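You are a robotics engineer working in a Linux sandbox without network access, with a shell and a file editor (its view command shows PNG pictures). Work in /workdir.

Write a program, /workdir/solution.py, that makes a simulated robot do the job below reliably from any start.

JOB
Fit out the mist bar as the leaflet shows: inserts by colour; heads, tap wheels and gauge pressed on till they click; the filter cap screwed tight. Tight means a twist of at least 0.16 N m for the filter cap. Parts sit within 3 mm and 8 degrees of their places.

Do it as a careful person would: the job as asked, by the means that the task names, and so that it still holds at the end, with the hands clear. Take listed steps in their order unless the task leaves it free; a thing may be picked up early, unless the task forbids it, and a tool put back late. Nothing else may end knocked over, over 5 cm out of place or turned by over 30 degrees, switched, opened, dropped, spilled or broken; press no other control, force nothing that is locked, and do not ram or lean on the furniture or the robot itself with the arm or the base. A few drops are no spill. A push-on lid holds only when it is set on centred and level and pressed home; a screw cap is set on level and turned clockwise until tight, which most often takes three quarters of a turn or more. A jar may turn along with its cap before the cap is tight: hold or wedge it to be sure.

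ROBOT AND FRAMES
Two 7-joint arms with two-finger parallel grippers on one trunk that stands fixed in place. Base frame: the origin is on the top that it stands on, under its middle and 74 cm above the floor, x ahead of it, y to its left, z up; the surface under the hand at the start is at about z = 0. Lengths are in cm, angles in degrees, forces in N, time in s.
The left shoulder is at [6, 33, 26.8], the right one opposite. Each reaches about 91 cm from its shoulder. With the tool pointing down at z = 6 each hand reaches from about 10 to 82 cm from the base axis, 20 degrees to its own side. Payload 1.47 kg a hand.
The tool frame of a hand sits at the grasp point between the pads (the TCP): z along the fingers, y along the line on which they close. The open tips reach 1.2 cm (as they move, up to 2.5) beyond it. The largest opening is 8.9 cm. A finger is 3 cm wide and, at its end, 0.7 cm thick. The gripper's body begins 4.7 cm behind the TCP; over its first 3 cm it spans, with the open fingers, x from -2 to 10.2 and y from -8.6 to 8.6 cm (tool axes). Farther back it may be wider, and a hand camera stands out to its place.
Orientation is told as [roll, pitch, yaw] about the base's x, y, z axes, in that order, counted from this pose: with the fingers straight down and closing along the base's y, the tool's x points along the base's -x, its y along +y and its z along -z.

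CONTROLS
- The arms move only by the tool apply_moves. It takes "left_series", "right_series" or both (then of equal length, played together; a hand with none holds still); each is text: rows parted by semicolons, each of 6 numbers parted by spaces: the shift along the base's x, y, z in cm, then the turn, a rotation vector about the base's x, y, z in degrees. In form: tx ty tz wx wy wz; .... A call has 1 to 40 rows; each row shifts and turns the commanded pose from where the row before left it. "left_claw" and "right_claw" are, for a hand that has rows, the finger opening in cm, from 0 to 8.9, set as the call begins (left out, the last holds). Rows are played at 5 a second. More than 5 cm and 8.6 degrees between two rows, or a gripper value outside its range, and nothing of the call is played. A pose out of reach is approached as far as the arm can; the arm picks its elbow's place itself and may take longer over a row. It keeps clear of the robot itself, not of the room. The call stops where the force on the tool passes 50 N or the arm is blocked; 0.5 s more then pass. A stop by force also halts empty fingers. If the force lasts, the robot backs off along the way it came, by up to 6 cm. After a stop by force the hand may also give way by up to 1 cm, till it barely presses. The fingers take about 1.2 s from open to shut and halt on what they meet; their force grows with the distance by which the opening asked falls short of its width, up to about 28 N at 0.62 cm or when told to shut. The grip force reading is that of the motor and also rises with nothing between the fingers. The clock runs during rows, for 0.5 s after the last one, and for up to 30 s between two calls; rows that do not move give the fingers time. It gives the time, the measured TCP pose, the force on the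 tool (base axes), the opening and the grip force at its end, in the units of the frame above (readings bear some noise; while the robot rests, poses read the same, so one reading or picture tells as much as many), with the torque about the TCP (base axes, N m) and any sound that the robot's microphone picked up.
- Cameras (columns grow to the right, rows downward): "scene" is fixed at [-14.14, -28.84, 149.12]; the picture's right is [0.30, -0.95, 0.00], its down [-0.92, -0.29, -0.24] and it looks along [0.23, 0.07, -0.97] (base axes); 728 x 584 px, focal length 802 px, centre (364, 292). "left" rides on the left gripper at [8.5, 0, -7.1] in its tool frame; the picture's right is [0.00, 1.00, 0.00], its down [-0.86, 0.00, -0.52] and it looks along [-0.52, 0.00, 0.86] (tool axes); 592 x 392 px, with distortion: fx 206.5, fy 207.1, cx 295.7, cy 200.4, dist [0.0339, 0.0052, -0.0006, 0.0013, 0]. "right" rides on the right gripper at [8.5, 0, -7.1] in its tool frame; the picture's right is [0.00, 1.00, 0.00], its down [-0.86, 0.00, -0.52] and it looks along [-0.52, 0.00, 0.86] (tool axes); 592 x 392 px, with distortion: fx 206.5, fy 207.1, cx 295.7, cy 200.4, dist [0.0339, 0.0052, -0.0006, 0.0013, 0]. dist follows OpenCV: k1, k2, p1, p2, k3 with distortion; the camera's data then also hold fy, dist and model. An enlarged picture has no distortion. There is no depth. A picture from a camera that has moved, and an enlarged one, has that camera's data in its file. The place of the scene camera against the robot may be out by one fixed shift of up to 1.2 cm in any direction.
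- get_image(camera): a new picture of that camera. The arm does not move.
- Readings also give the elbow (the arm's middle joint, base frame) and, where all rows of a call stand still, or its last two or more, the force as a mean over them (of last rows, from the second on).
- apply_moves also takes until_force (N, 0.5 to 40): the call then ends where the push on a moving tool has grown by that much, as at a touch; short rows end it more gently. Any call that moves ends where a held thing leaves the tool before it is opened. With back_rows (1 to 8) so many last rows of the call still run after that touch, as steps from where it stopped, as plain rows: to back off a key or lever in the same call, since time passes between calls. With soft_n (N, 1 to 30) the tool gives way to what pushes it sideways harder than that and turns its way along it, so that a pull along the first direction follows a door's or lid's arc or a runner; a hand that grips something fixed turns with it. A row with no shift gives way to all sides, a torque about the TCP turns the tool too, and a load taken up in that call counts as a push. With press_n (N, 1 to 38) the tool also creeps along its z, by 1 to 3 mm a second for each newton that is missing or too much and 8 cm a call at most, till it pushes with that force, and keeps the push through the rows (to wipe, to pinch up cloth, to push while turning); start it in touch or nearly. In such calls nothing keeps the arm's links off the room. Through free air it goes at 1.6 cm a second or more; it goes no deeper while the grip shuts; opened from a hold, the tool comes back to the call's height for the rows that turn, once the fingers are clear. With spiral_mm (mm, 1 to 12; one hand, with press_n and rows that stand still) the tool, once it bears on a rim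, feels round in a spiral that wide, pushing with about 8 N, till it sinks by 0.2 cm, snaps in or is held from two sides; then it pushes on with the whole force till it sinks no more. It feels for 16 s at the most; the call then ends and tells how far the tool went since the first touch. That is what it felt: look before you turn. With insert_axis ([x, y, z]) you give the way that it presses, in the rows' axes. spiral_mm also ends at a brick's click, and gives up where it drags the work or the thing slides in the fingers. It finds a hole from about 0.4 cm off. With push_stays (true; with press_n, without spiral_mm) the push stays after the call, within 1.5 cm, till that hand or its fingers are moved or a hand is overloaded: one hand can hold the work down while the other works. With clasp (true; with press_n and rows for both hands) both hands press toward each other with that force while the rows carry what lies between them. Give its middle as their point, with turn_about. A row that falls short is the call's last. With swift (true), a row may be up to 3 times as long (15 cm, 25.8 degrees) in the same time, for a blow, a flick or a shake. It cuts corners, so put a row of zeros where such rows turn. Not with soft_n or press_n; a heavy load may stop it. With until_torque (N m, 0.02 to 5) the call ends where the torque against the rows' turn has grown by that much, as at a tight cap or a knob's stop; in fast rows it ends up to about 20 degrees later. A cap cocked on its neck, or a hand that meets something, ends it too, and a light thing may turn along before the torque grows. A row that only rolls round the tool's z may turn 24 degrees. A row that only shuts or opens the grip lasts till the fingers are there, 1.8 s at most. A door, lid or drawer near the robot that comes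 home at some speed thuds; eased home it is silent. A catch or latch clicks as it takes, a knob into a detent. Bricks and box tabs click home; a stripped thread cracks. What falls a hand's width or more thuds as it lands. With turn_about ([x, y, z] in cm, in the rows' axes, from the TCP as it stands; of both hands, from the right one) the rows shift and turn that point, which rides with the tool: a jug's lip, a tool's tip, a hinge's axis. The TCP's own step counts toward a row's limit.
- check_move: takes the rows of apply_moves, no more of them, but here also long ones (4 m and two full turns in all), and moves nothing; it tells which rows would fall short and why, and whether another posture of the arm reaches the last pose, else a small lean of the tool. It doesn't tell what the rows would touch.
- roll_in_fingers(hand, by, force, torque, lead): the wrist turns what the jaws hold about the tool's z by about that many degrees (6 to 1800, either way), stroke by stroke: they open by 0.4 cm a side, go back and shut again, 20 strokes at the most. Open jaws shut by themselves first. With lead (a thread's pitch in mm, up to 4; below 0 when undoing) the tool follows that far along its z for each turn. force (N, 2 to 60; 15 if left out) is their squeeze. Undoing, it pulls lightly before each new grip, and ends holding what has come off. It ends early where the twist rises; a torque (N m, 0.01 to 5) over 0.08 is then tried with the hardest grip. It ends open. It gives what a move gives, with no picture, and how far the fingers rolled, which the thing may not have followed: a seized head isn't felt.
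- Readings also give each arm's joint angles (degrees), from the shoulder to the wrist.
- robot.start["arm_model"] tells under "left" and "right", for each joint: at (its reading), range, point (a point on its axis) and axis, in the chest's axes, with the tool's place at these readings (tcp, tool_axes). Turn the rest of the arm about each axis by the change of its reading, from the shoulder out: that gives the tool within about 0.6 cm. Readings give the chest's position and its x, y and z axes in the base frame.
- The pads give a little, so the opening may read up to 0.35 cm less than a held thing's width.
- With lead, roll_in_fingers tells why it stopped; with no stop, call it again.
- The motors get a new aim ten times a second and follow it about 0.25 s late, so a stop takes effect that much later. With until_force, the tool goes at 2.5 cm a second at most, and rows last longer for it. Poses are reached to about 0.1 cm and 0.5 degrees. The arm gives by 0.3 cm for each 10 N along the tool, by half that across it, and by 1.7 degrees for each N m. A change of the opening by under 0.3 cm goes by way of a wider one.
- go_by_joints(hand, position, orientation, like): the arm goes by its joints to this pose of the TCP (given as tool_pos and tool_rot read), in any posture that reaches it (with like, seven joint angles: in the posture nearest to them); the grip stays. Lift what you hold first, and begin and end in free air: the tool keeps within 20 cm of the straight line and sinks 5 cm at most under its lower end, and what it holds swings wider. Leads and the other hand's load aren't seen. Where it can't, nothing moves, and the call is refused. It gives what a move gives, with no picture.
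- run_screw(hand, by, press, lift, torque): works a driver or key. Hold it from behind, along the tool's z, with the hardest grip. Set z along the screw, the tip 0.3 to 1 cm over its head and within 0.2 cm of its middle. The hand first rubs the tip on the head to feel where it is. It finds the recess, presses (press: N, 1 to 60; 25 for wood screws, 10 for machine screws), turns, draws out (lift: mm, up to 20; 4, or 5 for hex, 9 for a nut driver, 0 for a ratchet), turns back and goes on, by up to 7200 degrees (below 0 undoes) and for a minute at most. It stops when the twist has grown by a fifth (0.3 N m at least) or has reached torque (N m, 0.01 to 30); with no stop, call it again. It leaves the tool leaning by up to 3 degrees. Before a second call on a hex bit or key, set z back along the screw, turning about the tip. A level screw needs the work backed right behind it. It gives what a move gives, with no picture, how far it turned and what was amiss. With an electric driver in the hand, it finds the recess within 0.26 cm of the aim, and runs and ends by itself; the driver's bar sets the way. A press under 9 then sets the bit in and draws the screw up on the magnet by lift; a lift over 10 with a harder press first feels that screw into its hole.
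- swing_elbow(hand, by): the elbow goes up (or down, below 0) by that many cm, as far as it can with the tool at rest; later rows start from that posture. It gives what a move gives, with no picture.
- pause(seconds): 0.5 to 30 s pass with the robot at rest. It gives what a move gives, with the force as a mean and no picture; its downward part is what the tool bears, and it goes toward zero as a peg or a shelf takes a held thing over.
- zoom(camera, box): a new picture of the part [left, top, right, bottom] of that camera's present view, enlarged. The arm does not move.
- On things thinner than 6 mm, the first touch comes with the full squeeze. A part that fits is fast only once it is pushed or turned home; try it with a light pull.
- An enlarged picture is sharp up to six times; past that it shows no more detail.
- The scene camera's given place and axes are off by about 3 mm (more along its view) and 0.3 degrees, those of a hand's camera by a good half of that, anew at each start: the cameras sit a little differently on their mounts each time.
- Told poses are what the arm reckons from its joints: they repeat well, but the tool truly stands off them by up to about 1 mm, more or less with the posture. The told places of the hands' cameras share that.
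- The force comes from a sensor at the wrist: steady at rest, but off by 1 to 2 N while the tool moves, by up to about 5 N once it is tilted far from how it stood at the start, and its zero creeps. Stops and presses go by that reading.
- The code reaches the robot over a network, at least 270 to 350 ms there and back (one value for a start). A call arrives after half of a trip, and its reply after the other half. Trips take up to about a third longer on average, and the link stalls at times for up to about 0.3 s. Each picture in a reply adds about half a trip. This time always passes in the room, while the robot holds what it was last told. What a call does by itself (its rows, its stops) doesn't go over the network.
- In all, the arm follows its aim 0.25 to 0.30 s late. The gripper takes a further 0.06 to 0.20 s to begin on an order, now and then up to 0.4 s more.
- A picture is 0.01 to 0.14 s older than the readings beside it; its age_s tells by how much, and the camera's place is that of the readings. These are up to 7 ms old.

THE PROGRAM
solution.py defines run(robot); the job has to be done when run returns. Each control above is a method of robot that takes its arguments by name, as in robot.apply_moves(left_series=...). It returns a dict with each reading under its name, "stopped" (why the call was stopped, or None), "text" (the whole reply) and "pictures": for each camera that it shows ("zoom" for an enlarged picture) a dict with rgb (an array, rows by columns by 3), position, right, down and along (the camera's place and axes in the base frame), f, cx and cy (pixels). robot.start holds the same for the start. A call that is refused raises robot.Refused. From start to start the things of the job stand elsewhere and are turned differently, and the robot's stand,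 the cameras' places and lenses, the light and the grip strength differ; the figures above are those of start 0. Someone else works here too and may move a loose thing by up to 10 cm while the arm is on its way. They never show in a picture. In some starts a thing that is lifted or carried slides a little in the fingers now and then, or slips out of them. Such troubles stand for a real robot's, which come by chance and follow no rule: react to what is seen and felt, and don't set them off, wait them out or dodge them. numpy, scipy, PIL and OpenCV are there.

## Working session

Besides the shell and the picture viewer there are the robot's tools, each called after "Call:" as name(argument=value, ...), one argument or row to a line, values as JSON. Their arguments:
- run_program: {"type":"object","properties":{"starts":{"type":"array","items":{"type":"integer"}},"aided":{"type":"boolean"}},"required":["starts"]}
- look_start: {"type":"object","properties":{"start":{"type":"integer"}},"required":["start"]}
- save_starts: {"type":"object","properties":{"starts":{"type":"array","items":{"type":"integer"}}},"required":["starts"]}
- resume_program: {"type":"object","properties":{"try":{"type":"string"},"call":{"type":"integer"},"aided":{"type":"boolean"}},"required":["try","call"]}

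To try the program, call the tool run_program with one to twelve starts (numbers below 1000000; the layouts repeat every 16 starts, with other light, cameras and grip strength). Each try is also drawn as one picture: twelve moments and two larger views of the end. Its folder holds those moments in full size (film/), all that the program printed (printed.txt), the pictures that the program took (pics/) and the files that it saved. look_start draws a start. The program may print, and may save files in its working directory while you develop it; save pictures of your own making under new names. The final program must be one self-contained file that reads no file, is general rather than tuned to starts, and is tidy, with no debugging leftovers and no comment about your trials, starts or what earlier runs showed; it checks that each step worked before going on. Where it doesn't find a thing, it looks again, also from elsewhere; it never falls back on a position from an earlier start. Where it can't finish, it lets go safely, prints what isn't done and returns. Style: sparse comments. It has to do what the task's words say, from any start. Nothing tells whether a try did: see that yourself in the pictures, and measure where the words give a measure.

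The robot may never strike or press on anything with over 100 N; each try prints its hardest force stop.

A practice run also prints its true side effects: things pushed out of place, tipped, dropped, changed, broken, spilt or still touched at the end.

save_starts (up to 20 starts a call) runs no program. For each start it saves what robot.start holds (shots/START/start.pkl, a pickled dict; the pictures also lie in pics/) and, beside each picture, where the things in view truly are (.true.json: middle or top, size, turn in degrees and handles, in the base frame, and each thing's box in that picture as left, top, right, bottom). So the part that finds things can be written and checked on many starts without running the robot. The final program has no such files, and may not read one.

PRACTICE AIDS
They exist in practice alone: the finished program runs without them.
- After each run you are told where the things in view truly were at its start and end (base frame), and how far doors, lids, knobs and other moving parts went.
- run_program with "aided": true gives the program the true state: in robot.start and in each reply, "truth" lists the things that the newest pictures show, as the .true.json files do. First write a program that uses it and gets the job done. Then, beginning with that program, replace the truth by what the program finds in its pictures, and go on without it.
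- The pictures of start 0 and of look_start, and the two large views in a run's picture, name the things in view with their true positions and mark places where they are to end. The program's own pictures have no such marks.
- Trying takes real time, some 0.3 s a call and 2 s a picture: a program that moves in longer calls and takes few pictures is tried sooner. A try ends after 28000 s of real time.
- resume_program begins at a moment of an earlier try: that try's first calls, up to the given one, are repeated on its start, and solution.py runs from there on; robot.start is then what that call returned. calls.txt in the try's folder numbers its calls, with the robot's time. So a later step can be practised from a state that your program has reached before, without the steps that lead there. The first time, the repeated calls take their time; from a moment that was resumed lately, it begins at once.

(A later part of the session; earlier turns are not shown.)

```bash
cd /workdir; ls; ls dev runs; wc -l dev/*.py; cat dev/base.py dev/ids.py
```

```text
dev
pics
runs
shots
solution.py
start0
dev:
base.py
dims.py
e1.py
e2.py
e3.py
e4.py
ids.py
mont.py
p1_head.py
p2_shapes.py
p3_view.py
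t_dims.py
util.py

runs:
002_start1
003_start1
004_start1
005_start1
005_start10
006_start0
006_start1
006_start12
006_start14
006_start4
006_start6
006_start7
006_start8
007_start1
007_start14
007_start2
007_start4
   72 dev/base.py
   52 dev/dims.py
   19 dev/e1.py
   32 dev/e2.py
    9 dev/e3.py
   18 dev/e4.py
   14 dev/ids.py
    7 dev/mont.py
   43 dev/p1_head.py
  114 dev/p2_shapes.py
  126 dev/p3_view.py
   20 dev/t_dims.py
   14 dev/util.py
  540 total
import numpy as np, cv2, time, pickle
from scipy.spatial.transform import Rotation as Rot
R0=np.diag([-1.,1,-1])
def ori(yaw=0,tilt=0):
    return Rot.from_euler('z',yaw,degrees=True).as_matrix()@R0@Rot.from_euler('y',tilt,degrees=True).as_matrix()
def txt(rows): return ';'.join(' '.join(f'{v:.4f}' for v in r) for r in rows)
class Bot:
    def __init__(s,robot):
        s.r=robot; s.st=robot.start; s.L=Arm(s,'left'); s.R=Arm(s,'right')
    def call(s,name,**k):
        r=getattr(s.r,name)(**k)
        if 'clock' in r: s.st=r
        return r
    def both(s,pl,pr,swift=False):
        a=s.L.rows([pl],swift=swift); b=s.R.rows([pr],swift=swift); n=max(len(a),len(b))+1
        a+=[np.zeros(6)]*(n-len(a)); b+=[np.zeros(6)]*(n-len(b))
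        for i in range(0,n,40): r=s.call('apply_moves',left_series=txt(a[i:i+40]),right_series=txt(b[i:i+40]),swift=swift)
        s.L.cmd=s.L.unwrap(pl); s.R.cmd=s.R.unwrap(pr)
        return r
class Arm:
    def __init__(s,b,n):
        s.b=b; s.n=n; s.sg=1 if n=='left' else -1; s.base=np.array([6,33*s.sg,0.])
        p=s.pos; rel=180+s.sg*s.get('joint angles')[6]
        s.cmd=np.r_[p,360*round((s.az(p)+rel)/360),0]
    def get(s,k): return s.b.st[s.n+'_'+k]
    pos=property(lambda s:np.array(s.get('tool_pos'),float))
    rot=property(lambda s:Rot.from_euler('xyz',s.get('tool_rot'),degrees=True).as_matrix()@R0)
    def az(s,p): return np.degrees(np.arctan2(p[1]-s.base[1],p[0]-s.base[0]))
    def unwrap(s,q):
        q=np.array(q,float); a=s.az(q); q[3]=a+(q[3]-a)%360; return q
    def rows(s,wps,step=4.5,ang=8,swift=False,coarse=False):
        out=[]; a=s.cmd
        if swift: step,ang=8,20
        if coarse: step,ang=15,40
        for q in wps:
            q=s.unwrap(q)
            pol=lambda q:np.r_[np.hypot(*(q[:2]-s.base[:2])),s.az(q),q[2:]]
            A,B=pol(a),pol(q)
            L=np.linalg.norm([A[0]-B[0],np.radians(A[1]-B[1])*max(A[0],B[0]),A[2]-B[2]])
            n=int(max(1,np.ceil(L/step),np.ceil(np.hypot(*(q[3:]-a[3:]))/ang)))
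            for t in np.arange(1,n+1)/n:
                c=A+t*(B-A); c[:2]=s.base[:2]+c[0]*np.array([np.cos(np.radians(c[1])),np.sin(np.radians(c[1]))])
                out.append(np.r_[c[:3]-a[:3],Rot.from_matrix(ori(*c[3:])@ori(*a[3:]).T).as_rotvec(degrees=True)]); a=c
        return out
    def go(s,*wps,claw=None,step=4.5,still=0,**k):
        rows=s.rows(wps,step,swift=k.get('swift',False))+[np.zeros(6)]*still
        if claw is not None: k[s.n+'_claw']=claw
        while rows:
            r=s.b.call('apply_moves',**{s.n+'_series':txt(rows[:40])},**k); rows=rows[40:]
            if r['stopped']: break
        if wps: s.cmd=s.unwrap(wps[-1])
        if r['stopped'] or 'press_n' in k: s.cmd[:3]=s.pos
        return r
    def by(s,d,**k): return s.go(s.cmd+np.r_[d,np.zeros(5-len(d))],**k)
    def check(s,*wps): return s.b.r.check_move(**{s.n+'_series':txt(s.rows(wps,coarse=True))})['text']
    def say(s,tag=''):
        r=s.b.st; h=s.n
        ex=[l[:260] for l in r['text'].split('\n') if not l.startswith(('left_','right_','left j','right j','chest','clock'))]
        print(tag,r['clock'],r[h+'_tool_pos'],r[h+'_tool_rot'],'F',r[h+'_ft_force'],'M',r[h+'_moment'],'gap',r[h+'_finger_gap'],r[h+'_grasp_force'],'q',[round(v) for v in r[h+'_joint angles']],ex)
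    def pic(s): return s.b.r.get_image(camera=s.n)['pictures'][s.n]
    def zoom_at(s,P,zoom=4):
        R=s.rot; c=s.pos+R@np.array([8.5,0,-7.1])
        d=R.T@(np.array(P)-c); z=d@[-.52,0,.855]
        u=295.7+206.5*d[1]/z; v=200.4+207*(d@[-.855,0,-.52])/z
        w,hh=296/zoom,196/zoom
        u=np.clip(u,w,592-w); v=np.clip(v,hh,392-hh)
        return s.b.r.zoom(camera=s.n,box=[u-w,v-hh,u+w,v+hh])['pictures']['zoom']
def scene_zoom(b,P,zoom):
    c=b.r.start['pictures']['scene']; d=np.array(P)-c['position']; z=d@c['along']
    u=c['cx']+c['f']*(d@c['right'])/z; v=c['cy']+c['f']*(d@c['down'])/z
    w,hh=364/zoom,292/zoom; u=np.clip(u,w,728-w); v=np.clip(v,hh,584-hh)
    return b.r.zoom(camera='scene',box=[u-w,v-hh,u+w,v+hh])['pictures']['zoom']
IDS={0: [38.81, 5.4], 1: [36.9, 50.2], 2: [39.64, 50.36], 3: [47.41, 37.45], 4: [37.93, 49.74], 5: [37.24, 12.06], 6: [37.94, 9.57], 7: [42.3, 39.76], 8: [38.21, 26.12], 9: [42.49, 38.46], 10: [44.63, 25.36], 11: [35.12, 50.82], 12: [41.09, 49.17], 13: [42.55, 45.01], 14: [34.48, 18.66], 15: [38.98, 3.71]}
def layout(robot):
    p=robot.start['left_tool_pos']
    return min(IDS,key=lambda i:abs(IDS[i][0]-p[0])+abs(IDS[i][1]-p[1]))
import builtins
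_log=open('log.txt','w')
def print(*a):
    builtins.print(*a,file=_log,flush=True)
def view(A,P,yaw,tilt,dist,zooms=(3,),off=0):
    R=ori(yaw,tilt); al=R@np.array([-.52,0,.855]); dn=R@np.array([-.855,0,-.52])
    d=al-dn*.35; d/=np.linalg.norm(d)
    p=np.array(P)-d*dist-R@np.array([8.5,0,-7.1])
    A.go([*p,yaw,tilt],still=1,swift=True); A.say('view')
    return [A.zoom_at(P,z) for z in zooms]
```

```bash
cd /workdir; cat dev/p1_head.py dev/p2_shapes.py dev/p3_view.py
```

```text
"""Fits out the seedling mist bar: tap wheels, inserts, heads, gauge, filter screen, filter cap.

Lengths are in cm, angles in degrees, forces in N.
"""
import itertools
from dataclasses import dataclass, field

import cv2
import numpy as np
from scipy.ndimage import gaussian_filter1d
from scipy.spatial.transform import Rotation

UP = np.array([0.0, 0.0, 1.0])


def unit(v):
    v = np.asarray(v, float)
    return v / (np.linalg.norm(v, axis=-1, keepdims=True) + 1e-12)


def heading(deg):
    return np.array([np.cos(np.radians(deg)), np.sin(np.radians(deg)), 0.0])


def bearing(v):
    return np.degrees(np.arctan2(v[1], v[0]))


def turned(deg):
    return (deg + 180.0) % 360.0 - 180.0


def angle(a, b):
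    return np.degrees(np.arccos(np.clip(np.dot(a, b), -1, 1)))


def spin(rotvec):
    return Rotation.from_rotvec(rotvec).as_matrix()


def flat(a, b):
    return float(np.hypot(a[0] - b[0], a[1] - b[1]))


# ---------------------------------------------------------------- shapes

class Shape:
    """A solid of revolution: rings (height, radius, tone of the surface up to the next ring)."""

    def __init__(self, rings, creases=()):
        self.z, self.r = np.array([ring[:2] for ring in rings], float).T
        self.tones = [ring[2] for ring in rings[:-1]]
        self.creases = dict(creases)
        self.height, self.radius = self.z.max(), self.r.max()

    def radius_at(self, z):
        return np.interp(z, self.z + 1e-6 * np.arange(len(self.z)), self.r, left=0, right=0)


def plug(tone, r, h, low, high):
    return Shape([(0, 0, tone), (0, r - low, tone), (low, r, tone), (h - high, r, tone),
                  (h, r - high, tone), (h, 0, None)])


SHAPES = {
    "wheel": plug("green", 1.21, 1.72, 0.06, 0.2),
    "red": plug("red", 0.6, 3.0, 0.13, 0.13),
    "blue": plug("blue", 0.6, 3.0, 0.13, 0.13),
    "yellow": plug("yellow", 0.6, 3.0, 0.13, 0.13),
    "head": Shape([(0, 0, "black"), (0, 1.35, "black"), (0.05, 1.4, "black"), (3.3, 1.41, "black"),
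                   (3.6, 1.1, "black"), (3.6, 0.45, "black"), (4.6, 0.45, "yellow"),
                   (4.6, 0.5, "yellow"), (4.75, 0.65, "yellow"), (5.25, 0.65, "yellow"),
                   (5.4, 0.5, "yellow"), (5.4, 0, None)]),
    "gauge": Shape([(0, 0, "yellow"), (0, 1.3, "yellow"), (1.4, 1.3, None), (1.4, 1.8, None),
                    (2.55, 1.8, None), (2.7, 1.63, "white"), (2.7, 0, None)], {5: "white"}),
    "screen": Shape([(0, 0, "white"), (0, 1.1, "white"), (0.1, 1.2, "white"), (0.3, 1.2, None),
                     (3.9, 1.2, "white"), (4.08, 1.2, "white"), (4.2, 1.08, "white"), (4.2, 0, None)],
                    {4: "white"}),
    "cap": plug("black", 2.47, 3.2, 0.06, 0.3),
}
INSERTS = ("red", "blue", "yellow")
KIT = {"wheel": 5, "red": 2, "blue": 2, "yellow": 1, "head": 5, "gauge": 1, "screen": 1, "cap": 1}


@dataclass(eq=False)
class Solid:
    shape: Shape
    centre: np.ndarray
    axis: np.ndarray = field(default_factory=UP.copy)

    def at(self, height):
        return self.centre + self.axis * (height - self.shape.height / 2)

    def frame(self, toward):
        u = toward - self.axis * (toward @ self.axis)
        if np.linalg.norm(u) < 1e-6:
            u = np.cross(self.axis, [0.6, 0.8, 0.1])
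        return np.array([unit(u), np.cross(self.axis, unit(u)), self.axis])

    def cloud(self, count=20):
        t = np.linspace(0, 2 * np.pi, count, endpoint=False)
        z, r = self.shape.z[1:-1, None], self.shape.r[1:-1, None]
        local = np.stack([r * np.cos(t), r * np.sin(t), z + 0 * t], -1).reshape(-1, 3)
        return self.at(0) + local @ self.frame(UP)

    def distance(self, points):
        d = points - self.centre
        along = d @ self.axis
        side = np.linalg.norm(d - along[..., None] * self.axis, axis=-1) - self.shape.radius
        end = np.abs(along) - self.shape.height / 2
        return np.hypot(np.maximum(side, 0), np.maximum(end, 0)) + np.minimum(np.maximum(side, end), 0)

    def edges(self, eye):
        """Visible outline and creases as (points, tangents, outward directions, tones)."""
        s, foot = self.shape, self.at(0)
        frame = self.frame(eye - foot)
        local_eye = frame @ (eye - foot)
        normal = unit(np.c_[np.diff(s.z), -np.diff(s.r)])
        step = np.clip(s.radius / 9, 0.08, 0.2)
        out = []

        def facing(k, cos):
            return normal[k, 0] * (local_eye[0] * cos - s.r[k]) + normal[k, 1] * (local_eye[2] - s.z[k])

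        def add(z, r, t, tangent, outward, tone):
            if tone and len(t):
                e = np.c_[np.cos(t), np.sin(t), 0 * t]
                along = np.cross(UP, e) if tangent is None else e * tangent[0] + UP * tangent[1]
                out.append((e * np.reshape(r, (-1, 1)) + UP * np.reshape(z, (-1, 1)), along,
                            e * outward[0] + UP * outward[1], np.full(len(t), TONES.index(tone))))

        for i in range(1, len(s.z) - 1):
            t = np.linspace(0, 2 * np.pi, int(2 * np.pi * s.r[i] / step), endpoint=False)
            below, above = facing(i - 1, np.cos(t)) > 0, facing(i, np.cos(t)) > 0
            if normal[i - 1, 0] * normal[i, 1] - normal[i - 1, 1] * normal[i, 0] > 1e-6:
                for seen, k in ((below & ~above, i - 1), (above & ~below, i)):
                    add(s.z[i], s.r[i], t[seen], None, normal[i - 1] + normal[i], s.tones[k])
            if i in s.creases:
                add(s.z[i], s.r[i], t[below & above], None, (normal[i, 1], -normal[i, 0]), s.creases[i])
            if normal[i, 0] > 1e-6 and abs(facing(i, 0)) < normal[i, 0] * local_eye[0]:
                side = np.arccos(-facing(i, 0) / (normal[i, 0] * local_eye[0]))
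                slant = np.sqrt(1 - (unit(local_eye)[2]) ** 2)
                n = int((s.z[i + 1] - s.z[i]) * slant / step + 0.5)
                f = np.tile((np.arange(n) + 0.5) / max(n, 1), 2)
                add(s.z[i] + f * (s.z[i + 1] - s.z[i]), s.r[i] + f * (s.r[i + 1] - s.r[i]),
                    np.repeat([side, -side], n), (-normal[i, 1], normal[i, 0]), normal[i], s.tones[i])
        points, tangents, outward, tones = (np.concatenate(part) for part in zip(*out))
        sight = points[:, None] + unit(local_eye - points)[:, None] * np.arange(0.15, 6, 0.2)[:, None]
        keep = (np.hypot(sight[..., 0], sight[..., 1]) > s.radius_at(sight[..., 2]) - 0.02).all(1)
        return foot + points[keep] @ frame, tangents[keep] @ frame, outward[keep] @ frame, tones[keep]


def circle(centre, r, tone, sign=1):
    t = np.linspace(0, 2 * np.pi, int(20 + 16 * r), endpoint=False)
    e = np.c_[np.cos(t), np.sin(t), 0 * t]
    return centre + r * e, np.cross(UP, e), sign * e, np.full(len(t), TONES.index(tone))


# ---------------------------------------------------------------- pictures and model fitting

TONES = ("green", "red", "blue", "yellow", "black", "white")
TONE_MIX = np.array([[-1, 1, 0], [1, -1, 0], [-1, 0, 1], [0.5, 0.5, -1], [-0.5, -0.4, -0.1], [-0.3, 0, 1.3]])


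class View:
    """A picture and its camera; `fix` is the correction of the camera's mount (shift, turn)."""

    def __init__(self, picture, fix=None):
        rgb = np.asarray(picture["rgb"])
        self.f = np.array([picture["f"], picture.get("fy", picture["f"])], float)
        self.c = np.array([picture["cx"], picture["cy"]], float) - 0.5
        if picture.get("dist") is not None:
            lens = np.array([[self.f[0], 0, self.c[0]], [0, self.f[1], self.c[1]], [0, 0, 1]])
            rgb = cv2.undistort(rgb, lens, np.array(picture["dist"], float))
        self.rgb = rgb.astype(np.float32)
        self.size = np.array(rgb.shape[1::-1])
        self.told_eye = np.array(picture["position"], float)
        self.told_axes = np.array([picture["right"], picture["down"], picture["along"]], float)
        self.fix = np.zeros(6) if fix is None else fix
        self.hand = []

    @property
    def eye(self):
        return self.told_eye + self.fix[:3] @ self.told_axes

    @property
    def axes(self):
        return self.told_axes + np.cross(self.fix[3:] @ self.told_axes, self.told_axes)

    def project(self, points):
        q = (points - self.eye) @ self.axes.T
        return self.c + self.f * q[..., :2] / np.maximum(q[..., 2:], 0.5)

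    def ray(self, uv):
        q = (np.asarray(uv, float) - self.c) / self.f
        return unit(np.concatenate([q, np.ones_like(q[..., :1])], -1) @ self.axes)

    def ground(self, uv, z):
        d = self.ray(uv)
        return self.eye + d * (z - self.eye[2]) / np.minimum(d[..., 2:], -0.02)

    def scale(self, point):
        return self.f[0] / max((point - self.eye) @ self.axes[2], 0.5)

    def inside(self, uv, margin=0):
        return ((uv >= margin) & (uv <= self.size - 1 - margin)).all(-1)

    def cover(self, clouds, grow=0):
        mask = np.zeros(self.rgb.shape[:2], np.uint8)
        for cloud in clouds:
            uv = np.clip(self.project(cloud), -3000, 3000).round().astype(np.int32)
            cv2.fillConvexPoly(mask, cv2.convexHull(uv), 1)
        return cv2.dilate(mask, np.ones((2 * grow + 1,) * 2, np.uint8)) > 0

    def visible(self, edges, hidden):
        uv = self.project(edges[0])
        keep = self.inside(uv, 4)
        col, row = uv[keep].round().astype(int).T
        keep[keep] = ~hidden[row, col]
        return tuple(part[keep] for part in edges)

    def measure(self, edges, reach):
        """Offsets (px) from the model's edges to the picture's, their weights, and px per cm of shift."""
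        points, tangents, outward, tones = edges
        uv = self.project(points)
        tangent = unit(self.project(points + 0.01 * tangents) - uv)
        normal = tangent[:, ::-1] * [1, -1]
        normal *= np.where(((self.project(points + 0.01 * outward) - uv) * normal).sum(1) < 0, -1, 1)[:, None]
        s = np.arange(-np.ceil(reach) - 3, np.ceil(reach) + 3.1, 0.5)
        colour = 0
        for aside in (-1.2, 0, 1.2):
            at = ((uv + aside * tangent)[:, None] + s[:, None] * normal[:, None]).astype(np.float32)
            colour = colour + cv2.remap(self.rgb, at, None, cv2.INTER_LINEAR, borderMode=cv2.BORDER_REPLICATE) / 3
        tone = np.einsum("nmk,nk->nm", np.log(colour + 12), TONE_MIX[tones])
        fall = -gaussian_filter1d(tone, 2.0, axis=1, order=1) * 2
        peak = (np.minimum(fall, 0.1 + 0.3 * fall) * (np.abs(s) <= reach) * (1 - 0.5 * (s / reach) ** 2)).argmax(1)
        rows = np.arange(len(uv))
        strength = fall[rows, peak]
        slope = np.linalg.norm(gaussian_filter1d(colour, 1.6, axis=1, order=1), axis=-1)
        near = np.abs(np.arange(len(s)) - peak[:, None]) <= 3
        top = np.clip((slope * near).argmax(1), 1, len(s) - 2)
        a, b, c = (slope[rows, top + k] for k in (-1, 0, 1))
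        offset = s[top] + 0.5 * np.clip((c - a) / (2 * np.maximum(2 * b - a - c, 1e-6)), -0.5, 0.5)
        weight = np.clip((strength - 0.015) / 0.025, 0, 1) * (b >= np.maximum(a, c))
        gain = np.stack([((self.project(points + 0.01 * e) - uv) * normal).sum(1) for e in np.eye(3)], 1) / 0.01
        return offset, weight, gain


def robust(offset, weight, reach):
    return weight * np.clip(1 - (offset / (0.6 * reach + 0.8)) ** 2, 0, 1) ** 2


def fit_solid(solid, views, spread, reach, axes=np.eye(3), occluders=()):
    """Moves a copy of the solid onto the pictures' edges.

    `spread` is the prior on shift (cm) and turn (degrees) along `axes`; `reach` is the first search
    distance (cm). Returns the solid and the share of its outline that was found.
    """
    s = Solid(solid.shape, solid.centre.copy(), solid.axis.copy())
    basis = np.kron(np.eye(2), axes)
    prior = basis @ np.diag(1 / np.r_[spread[:3], np.radians(spread[3:])] ** 2) @ basis.T
    hidden = [v.cover(list(occluders), 2) for v in views]
    moved, share = np.zeros(6), 0.0
    for shrink in (1, 1, 0.7, 0.5, 0.35, 0.25, 0.15, 0.1, 0, 0):
        normal, pull, found, total = prior.copy(), -prior @ moved, 0.0, 0
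        for view, mask in zip(views, hidden):
            edges = view.visible(s.edges(view.eye), mask)
            if len(edges[0]) < 8:
                continue
            px = float(np.clip(reach * shrink * view.scale(s.centre), 2.0, 45.0))
            offset, weight, gain = view.measure(edges, px)
            w = robust(offset, weight, px) / (len(offset) * (0.15 + 0.02 * px) ** 2)
            jac = np.c_[gain, np.cross(edges[0] - s.centre, gain)]
            normal += jac.T @ (jac * w[:, None])
            pull += jac.T @ (offset * w)
            found += (weight * (np.abs(offset) < 1.2)).sum()
            total += len(offset)
        step = np.linalg.solve(normal, pull)
        moved += step
        s.centre, s.axis = s.centre + step[:3], spin(step[3:]) @ s.axis
        share = found / max(total, 1)
    return s, share
```

```bash
cd /workdir; cat dev/util.py dev/mont.py dev/t_dims.py; cat dev/e4.py; cat dev/dims.py
```

```text
import cv2, numpy as np, json, glob
def load(f):
    c=json.load(open(f[:-3]+'json')); c={k:(np.array(v,float) if isinstance(v,list) else v) for k,v in c.items()}
    c['rgb']=cv2.imread(f)[...,::-1].copy(); c['file']=f; return c
def proj(c,P):
    D=np.asarray(P)-c['position']; d=D@c['along']
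    return np.stack([c['cx']+c['f']*(D@c['right'])/d,c['cy']+c.get('fy',c['f'])*(D@c['down'])/d],-1)
def rect(c,O,ex,ey,xr,yr,s):
    X,Y=np.meshgrid(np.arange(*xr,1/s),np.arange(*yr,1/s))
    uv=proj(c,np.array(O)+X[...,None]*np.array(ex)+Y[...,None]*np.array(ey)).astype('f4')
    o=cv2.remap(c['rgb'],uv[...,0],uv[...,1],cv2.INTER_CUBIC)[...,::-1].copy()
    for k in range(int(np.ceil(xr[0])),int(xr[1])+1): cv2.line(o,(round((k-xr[0])*s),0),(round((k-xr[0])*s),9999),(0,255,255) if k==0 else (255,160,0),1)
    for k in range(int(np.ceil(yr[0])),int(yr[1])+1): cv2.line(o,(0,round((k-yr[0])*s)),(9999,round((k-yr[0])*s)),(0,255,255) if k==0 else (255,160,0),1)
    return o
import cv2, numpy as np, sys
def mont(ims,cols=3,w=592,h=392,out='/tmp/m.png'):
    ims=[cv2.imread(i) if isinstance(i,str) else i for i in ims]
    ims=[cv2.resize(i,(w,h),interpolation=cv2.INTER_AREA) for i in ims]
    while len(ims)%cols: ims.append(np.zeros((h,w,3),'u1'))
    cv2.imwrite(out,np.vstack([np.hstack(ims[k:k+cols]) for k in range(0,len(ims),cols)]))
if __name__=='__main__': mont(sys.argv[3:],int(sys.argv[1]),int(sys.argv[2]),int(int(sys.argv[2])*392/592))
exec(open('p1_head.py').read()+open('p2_shapes.py').read()+open('p3_view.py').read())
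from util import load,glob
from mont import mont
def fl(s,i): return View(load(sorted(glob.glob(f'../runs/007_start{s}/pics/*zoom.png'))[i]),FIX if s==2 else None)
FIX=np.r_[-.044,.205,.13,np.radians([.341,.023,-.085])]
def draw(v,s,z=2):
    e=v.visible(s.edges(v.eye),v.cover([])); off,w,g=v.measure(e,2.5); uv=v.project(e[0])
    o=cv2.resize(v.rgb[...,::-1].astype('u1'),None,fx=z,fy=z,interpolation=cv2.INTER_CUBIC)
    for p,k,d in zip(uv,w,off): cv2.circle(o,tuple(((p+.5)*z-.5).round().astype(int)),2,(0,0,255) if k<.3 else (0,255,0) if abs(d)<.6 else (255,255,0) if d>0 else (255,0,255),-1)
    c=(v.project(s.centre)*z).astype(int); h=int(s.shape.height*.5*v.scale(s.centre)*z*.6+s.shape.radius*v.scale(s.centre)*z*1.05)
    return cv2.getRectSubPix(o,(2*h,2*h),(float(c[0]),float(c[1])))
if __name__=='__main__':
  ims=[]
  for k,s,idx,P,a in (('cap',2,(9,10),[28.6,14.7,1.6],UP),('gauge',2,(11,12),[30.7,6.6,1.35],UP),('head',2,(13,14),[21.6,2.2,2.7],UP),('wheel',2,(15,16),[22.4,26.6,.86],UP),('screen',14,(3,4),[27.1,-10.2,2.1],UP),('head',14,(0,1,2),[54.3,-36.3,1.4],heading(3)),('wheel',4,(0,1,3),[24.5,63.7,1.2],heading(90)),('yellow',1,(1,2),[23.7,.8,.6],heading(104))):
    V=[fl(s,i) for i in idx]
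    for v in V:
        r,q=fit_solid(Solid(SHAPES[k],np.array(P),a),[v],[.5]*3+[3]*3,.5); print(k,r.centre.round(2),r.axis.round(3),round(q,2)); 
        ims.append(draw(v,r))
    r,q=fit_solid(Solid(SHAPES[k],np.array(P),a),V,[.5]*3+[3]*3,.5); print('  all',r.centre.round(2),r.axis.round(3),round(q,2))
  mont(ims,6,330,330)
def run(robot):
    b=Bot(robot); k=layout(robot); L,R=b.L,b.R
    if k==2:
        b.both([36,40,30,-90,0],[30,-40,30,-90,0],swift=True)
        for y in (19,8,-3):
            for yaw,tilt in ((-90,15),(-90,-12),(5,-10)):
                view(L,[42.8,y,3.5],yaw,tilt,24,(2.2,))
        for P in ([28.6,14.7,1.6],[30.7,6.6,1.4],[22,2,2.7],[22,27,.9]):
            view(L,P,-100,15,22,(5,))
            view(L,P,-100,-35,24,(5,))
    if k==14:
        view(R,[53.7,-38.4,1.4],-15,10,24,(4,)); view(R,[53.7,-38.4,1.4],-15,-30,24,(4,)); view(R,[53.7,-38.4,1.4],-90,10,24,(4,))
        b.both([36,40,30,90,0],[30,-25,25,-90,0],swift=True)
        view(R,[27.1,-10.2,2.1],-90,15,24,(5,)); view(R,[27.1,-10.2,2.1],-90,-35,26,(5,));view(R,[25.6,-14.6,1.5],-90,-35,26,(6,))
    if k==4:
        for yaw,t in ((-90,-30),(-90,15),(-180,-30),(-230,-20),(0,-30)): view(L,[24.5,63.7,1.2],yaw,t,22,(6,))
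    if k==1:
        for yaw,t in ((-80,-30),(-80,15),(-170,-30),(-255,-30)): view(R,[23.7,.8,.6],yaw,t,25,(6,))
from util import *
from scipy.spatial.transform import Rotation as Rot
from scipy.ndimage import gaussian_filter1d
fs=sorted(glob.glob('../runs/007_start2/pics/*zoom.png'))[:9]
V=[load(f) for f in fs]
for c in V: c['img']=c['rgb'].astype('f4'); c['cx']-=.5; c['cy']-=.5
names=dict(x=44.35,y=3.0,phi=-1.4,pitch=4.4,zt=3.4,rd=1.72,zs=5.0,rs=1.0,rb=.68,sx=-4.5,sz=4.3,sr=.3,gx=-2.25,gy=13.7,gz=4.4,gr=.42,fx=-2.25,fy=19.3,fz=5.6,fo=1.85,fi=1.45,fb=1.27,
 cx=0,cy=0,cz=0,rx=0,ry=0,rz=0)
keys=list(names); x=np.array([names[k] for k in keys],float); x=np.r_[x,np.zeros(3*len(V))]
th=np.linspace(0,2*np.pi,48,endpoint=False); E=np.c_[np.cos(th),np.sin(th),0*th]
def circles(x):
    d=dict(zip(keys,x)); out=[]
    for i in range(-2,3):
        y=i*d['pitch']
        out+=[((0,y,d['zt']),d['rd'],'chroma',1),((0,y,d['zs']),d['rs'],'lum',1),((0,y,d['zs']),d['rb'],'lum',-1),((d['sx'],y,d['sz']),d['sr'],'lum',1)]
    out+=[((d['gx'],d['gy'],d['gz']),d['gr'],'lum',1)]
    f=(d['fx'],d['fy'],d['fz']); out+=[(f,d['fo'],'chroma',1),(f,d['fi'],'chroma',-1),(f,d['fb'],'lum',-1)]
    R=Rot.from_euler('z',d['phi'],degrees=True).as_matrix()
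    return np.concatenate([(np.array(c)+r*E)@R.T+[d['x'],d['y'],0] for c,r,_,_ in out]),out
def cam(c,x,i):
    d=dict(zip(keys,x)); R=np.array([c['right'],c['down'],c['along']])
    C=c['position']+R.T@[d['cx'],d['cy'],d['cz']]+x[len(keys)+3*i:][:3]
    R=Rot.from_rotvec([d['rx'],d['ry'],d['rz']],degrees=True).as_matrix()@R
    return dict(c,position=C,right=R[0],down=R[1],along=R[2])
sig=np.r_[[5]*(len(keys)-6),[.2]*3,[.2]*3,[.03]*(3*len(V))]; x0=x.copy()
for rng in (7,6,5,4,3,3,2,2,2):
    P,cs=circles(x); Js=[];rs=[]
    Ps=[circles(x+np.eye(len(x))[k]*1e-3)[0] for k in range(len(keys))]
    for i,c in enumerate(V):
        uv=proj(cam(c,x,i),P); q=uv.reshape(-1,48,2); t=np.roll(q,-1,1)-np.roll(q,1,1); n=np.stack([t[...,1],-t[...,0]],-1)
        n*=np.sign((n*(q-q.mean(1,keepdims=True))).sum(-1,keepdims=True)); n=(n/np.linalg.norm(n,axis=-1,keepdims=True)).reshape(-1,2)
        s=np.arange(-rng-2,rng+2.1,.25); S=(uv[:,None]+s[None,:,None]*n[:,None]).astype('f4')
        col=cv2.remap(c['img'],S[...,0],S[...,1],cv2.INTER_CUBIC)
        g=-gaussian_filter1d(col,3,axis=1,order=1)*4
        ch=col-col.mean(-1,keepdims=True)*[1.07,1,.93]; gc=-gaussian_filter1d(np.linalg.norm(ch,axis=-1),3,axis=1,order=1)*4
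        kind=np.repeat([k[2]=='chroma' for k in cs],48); pol=np.repeat([k[3] for k in cs],48)
        sc=np.where(kind[:,None],gc,g.mean(-1))*pol[:,None]; sc[:,:8]=0; sc[:,-8:]=0
        j=sc.argmax(1); ok=(sc.max(1)>7)&(uv>10).all(1)&(uv<[580,380]).all(1)&(j>8)&(j<len(s)-9)
        r=s[j]; w=ok*np.clip(1-(r/(rng*1.0))**2,0,1)**2
        J=np.zeros((len(uv),len(x)))
        for k in list(range(len(keys)))+list(range(len(keys)+3*i,len(keys)+3*i+3)):
            xx=x.copy(); xx[k]+=1e-3
            J[:,k]=((proj(cam(c,xx,i),Ps[k] if k<len(keys) else P)-uv)*n).sum(1)/1e-3
        Js.append(J*np.sqrt(w)[:,None]); rs.append(r*np.sqrt(w))
        if rng==2:
            o=cv2.resize(c['rgb'][...,::-1],None,fx=2,fy=2,interpolation=cv2.INTER_CUBIC)
            for p,k in zip(uv,w): cv2.circle(o,tuple((p*2+.5).round().astype(int)),1,(0,255,0) if k>.3 else (0,0,255),-1)
            c['o']=o
    J=np.vstack(Js); r=np.concatenate(rs)
    x=x+np.linalg.solve(J.T@J+np.diag(1/sig**2),J.T@r-(x-x0)/sig**2)
print({k:round(float(v),3) for k,v in zip(keys,x)},x[len(keys):].round(2).reshape(-1,3).T,np.sqrt((r**2).sum()/(r!=0).sum()))
cv2.imwrite('/tmp/m.png',np.hstack([V[1]['o'][:780,200:1100],V[4]['o'][:780,150:1050]]))
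```

View /workdir/start0/pics/000_scene.png

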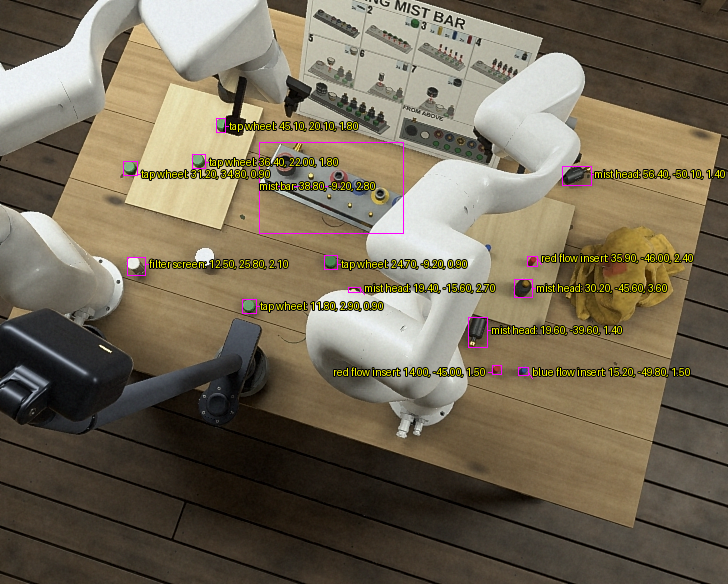

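```bash
cd /workdir; ls runs/006_start0 runs/006_start0/pics runs/007_start2/pics; cat dev/e3.py dev/e2.py; cat shots/0/pics/000_scene.true.json | head -c 2500
```

```text
runs/006_start0:
calls.txt
film
film.png
pics
printed.txt
solution.py

runs/006_start0/pics:
000_left.json
000_left.png
000_right.json
000_right.png
000_scene.json
000_scene.png
002_left.json
002_left.png
003_zoom.json
003_zoom.png
004_zoom.json
004_zoom.png
005_right.json
005_right.png
006_zoom.json
006_zoom.png
007_zoom.json
007_zoom.png
010_left.json
010_left.png
011_zoom.json
011_zoom.png
012_zoom.json
012_zoom.png
013_right.json
013_right.png
014_zoom.json
014_zoom.png
015_zoom.json
015_zoom.png
017_left.json
017_left.png
019_zoom.json
019_zoom.png
020_zoom.json
020_zoom.png
021_right.json
021_right.png
022_zoom.json
022_zoom.png
023_zoom.json
023_zoom.png
025_left.json
025_left.png
026_zoom.json
026_zoom.png
028_zoom.json
028_zoom.png
029_right.json
029_right.png
030_zoom.json
030_zoom.png
031_zoom.json
031_zoom.png

runs/007_start2/pics:
000_left.json
000_left.png
000_right.json
000_right.png
000_scene.json
000_scene.png
004_zoom.json
004_zoom.png
006_zoom.json
006_zoom.png
009_zoom.json
009_zoom.png
011_zoom.json
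011_zoom.png
014_zoom.json
014_zoom.png
016_zoom.json
016_zoom.png
019_zoom.json
019_zoom.png
021_zoom.json
021_zoom.png
024_zoom.json
024_zoom.png
026_zoom.json
026_zoom.png
029_zoom.json
029_zoom.png
031_zoom.json
031_zoom.png
034_zoom.json
034_zoom.png
036_zoom.json
036_zoom.png
038_zoom.json
038_zoom.png
041_zoom.json
041_zoom.png
043_zoom.json
043_zoom.png
def run(robot):
    b=Bot(robot); t0=time.time()
    b.go('left',[30,12,25],ori(0)); b.say('left')
    b.go('right',[30,-20,25],ori(-90,0)); b.say('right')
    b.go('right',[30,-20,24],ori(-90,58.7)); b.say('right')
    for y,g in ((0,8.9),(90,8.9),(90,5.5),(90,3.5),(90,1.5),(0,1.5)):
        b.go('left',[30,12,25],ori(y),claw=g,still=4); b.say('left')
        b.zoom_at('right',[30,12,33],2.2)
    print('t',time.time()-t0)
def run2(robot):
    b=Bot(robot); A=b.R; t0=time.time()
    A.go([38,-22,20,200,0],swift=True); A.say()
    az=20; u=np.array([np.cos(np.radians(az)),np.sin(np.radians(az)),0]); B=A.base
    for rel,tilt in ((180,0),(180,-15),(180,-30),(135,0),(135,-30),(90,0),(90,30),(90,-30),(45,0),(45,30),(45,50),(15,30),(15,45),(15,60),(270,0),(225,-30),(315,50),(345,45),(345,60)):
        out=''
        for r in (17,14,12,11,10,9,8):
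            P=B+u*r+[0,0,3]; o=[az+rel,tilt]
            t=A.check([*(B+u*32+[0,0,14]),az+rel,0],[*(B+u*28+[0,0,8]),*o],[*P,*o])
            if 'fall short' in t: out+=f' r={r}: '+t[28:140]; break
        print(rel,tilt,out if out else 'all ok '+t)
    print('t',time.time()-t0)
def run3(robot):
    b=Bot(robot); A=b.R
    for y,g in ((-90,8.9),(-90,5.5),(-90,3.5),(-90,1.5),(180,1.5),(180,8.9)):
        A.go([42,-22,15,y-14,0],claw=g,still=4,swift=True); A.say()
        scene_zoom(b,[42,-22,24],2.2)
def run4(robot):
    b=Bot(robot); t0=time.time()
    def shoot():
        for A in (b.L,b.R):
            A.say(); A.pic()
            for box in ([50,0,346,196],[246,0,542,196]): robot.zoom(camera=A.n,box=box)
    z=36
    b.both([40,38,z,b.L.cmd[3]*0+(-60 if b.L.cmd[3]>180 else 60),0],[40,-36,z,(-60 if b.R.cmd[3]>180 else 60),0],swift=True); shoot()
    b.both([36,40,z,180,10],[36,-38,z,180,10],swift=True); shoot()
    b.both([40,22,z,90,10],[40,-22,z,-90,10],swift=True); shoot()
    b.both([34,16,z-4,170,15],[34,-16,z-4,190,15],swift=True); shoot()
    print('t',time.time()-t0)
def run(robot):
    p=robot.start['left_tool_pos']
    (run2 if abs(p[1]-50.2)<.1 else run3 if abs(p[1]-39.76)<.1 else run4)(robot)
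{"time_s": 0.0, "things": [{"name": "mist bar", "centre": [38.8, -9.2, 2.8], "size": [36.0, 10.8, 5.6], "yaw": -97.0, "tilt": 0, "foot_top_z": [0.0, 5.6], "box": [259, 142, 403, 233]}, {"name": "red flow insert", "centre": [14.0, -45.0, 1.5], "size": [1.2, 1.2, 3.0], "yaw": 55.0, "tilt": 0, "foot_top_z": [0.0, 3.0], "box": [492, 365, 501, 374]}, {"name": "blue flow insert", "centre": [35.6, -37.2, 2.4], "size": [1.2, 1.2, 3.0], "yaw": -95.0, "tilt": 0, "foot_top_z": [0.9, 3.9]}, {"name": "blue flow insert", "centre": [15.2, -49.8, 1.5], "size": [1.2, 1.2, 3.0], "yaw": 44.0, "tilt": 0, "foot_top_z": [0.0, 3.0], "box": [518, 367, 528, 375]}, {"name": "red flow insert", "centre": [35.9, -46.0, 2.4], "size": [1.2, 1.2, 3.0], "yaw": -55.0, "tilt": 0, "foot_top_z": [0.9, 3.9], "box": [527, 256, 537, 266]}, {"name": "filter screen", "centre": [12.5, 25.8, 2.1], "size": [2.4, 2.4, 4.2], "yaw": 40.0, "tilt": 0, "foot_top_z": [0.0, 4.2], "box": [127, 257, 145, 275]}, {"name": "mist head", "centre": [56.4, -50.1, 1.4], "size": [2.8, 2.8, 5.4], "yaw": -140.0, "tilt": 90, "foot_top_z": [-0.4, 3.2], "box": [562, 166, 591, 185]}, {"name": "tap wheel", "centre": [31.2, 34.8, 0.9], "size": [2.4, 2.4, 1.7], "yaw": -14.0, "tilt": 0, "foot_top_z": [0.0, 1.7], "box": [123, 161, 137, 175]}, {"name": "mist head", "centre": [46.5, -33.0, 3.6], "size": [2.8, 2.8, 5.4], "yaw": -150.0, "tilt": 0, "foot_top_z": [0.9, 6.3]}, {"name": "tap wheel", "centre": [36.4, 22.0, 1.8], "size": [2.4, 2.4, 1.7], "yaw": 41.0, "tilt": 0, "foot_top_z": [0.9, 2.6], "box": [192, 154, 205, 168]}, {"name": "mist head", "centre": [30.2, -45.6, 3.6], "size": [2.8, 2.8, 5.4], "yaw": -17.0, "tilt": 0, "foot_top_z": [0.9, 6.3], "box": [514, 279, 532, 297]}, {"name": "tap wheel", "centre": [24.7, -9.2, 0.9], "size": [2.4, 2.4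, 1.7], "yaw": -120.0, "tilt": 0, "foot_top_z": [0.0, 1.7], "box": [324, 255, 337, 269]}, {"name": "mist head", "centre": [19.4, -15.6, 2.7], "size": [2.8, 2.8, 5.4], "yaw": 15.0, "tilt": 0, "foot_top_z": [0.0, 5.4], "box": [348, 287, 360, 292]}, {"name": "tap wheel", "centre": [45.1, 20.1, 1.8], "size": [2.4, 2.4, 1.7], "yaw": -22.0, "tilt": 0, "foot_top_z": [0.9, 2.6], "box": [216, 118, 225, 132]}, {"name": "mist head", "centre": [19.6, -39.6, 1.4], "size": [2.8, 2.8, 5.4], "yaw": 88.0, "tilt": 90, "foot_top_z": [-0.3, 3.0], "box": [468, 317, 487, 347]}, {"name": "tap wheel", "centre": [11.8, 2.9, 0.9], "size": [2.4, 2.4, 1.7], "yaw": -175.0, "tilt": 0, "foot_top_z": [0.0, 1.7], "box": [
```

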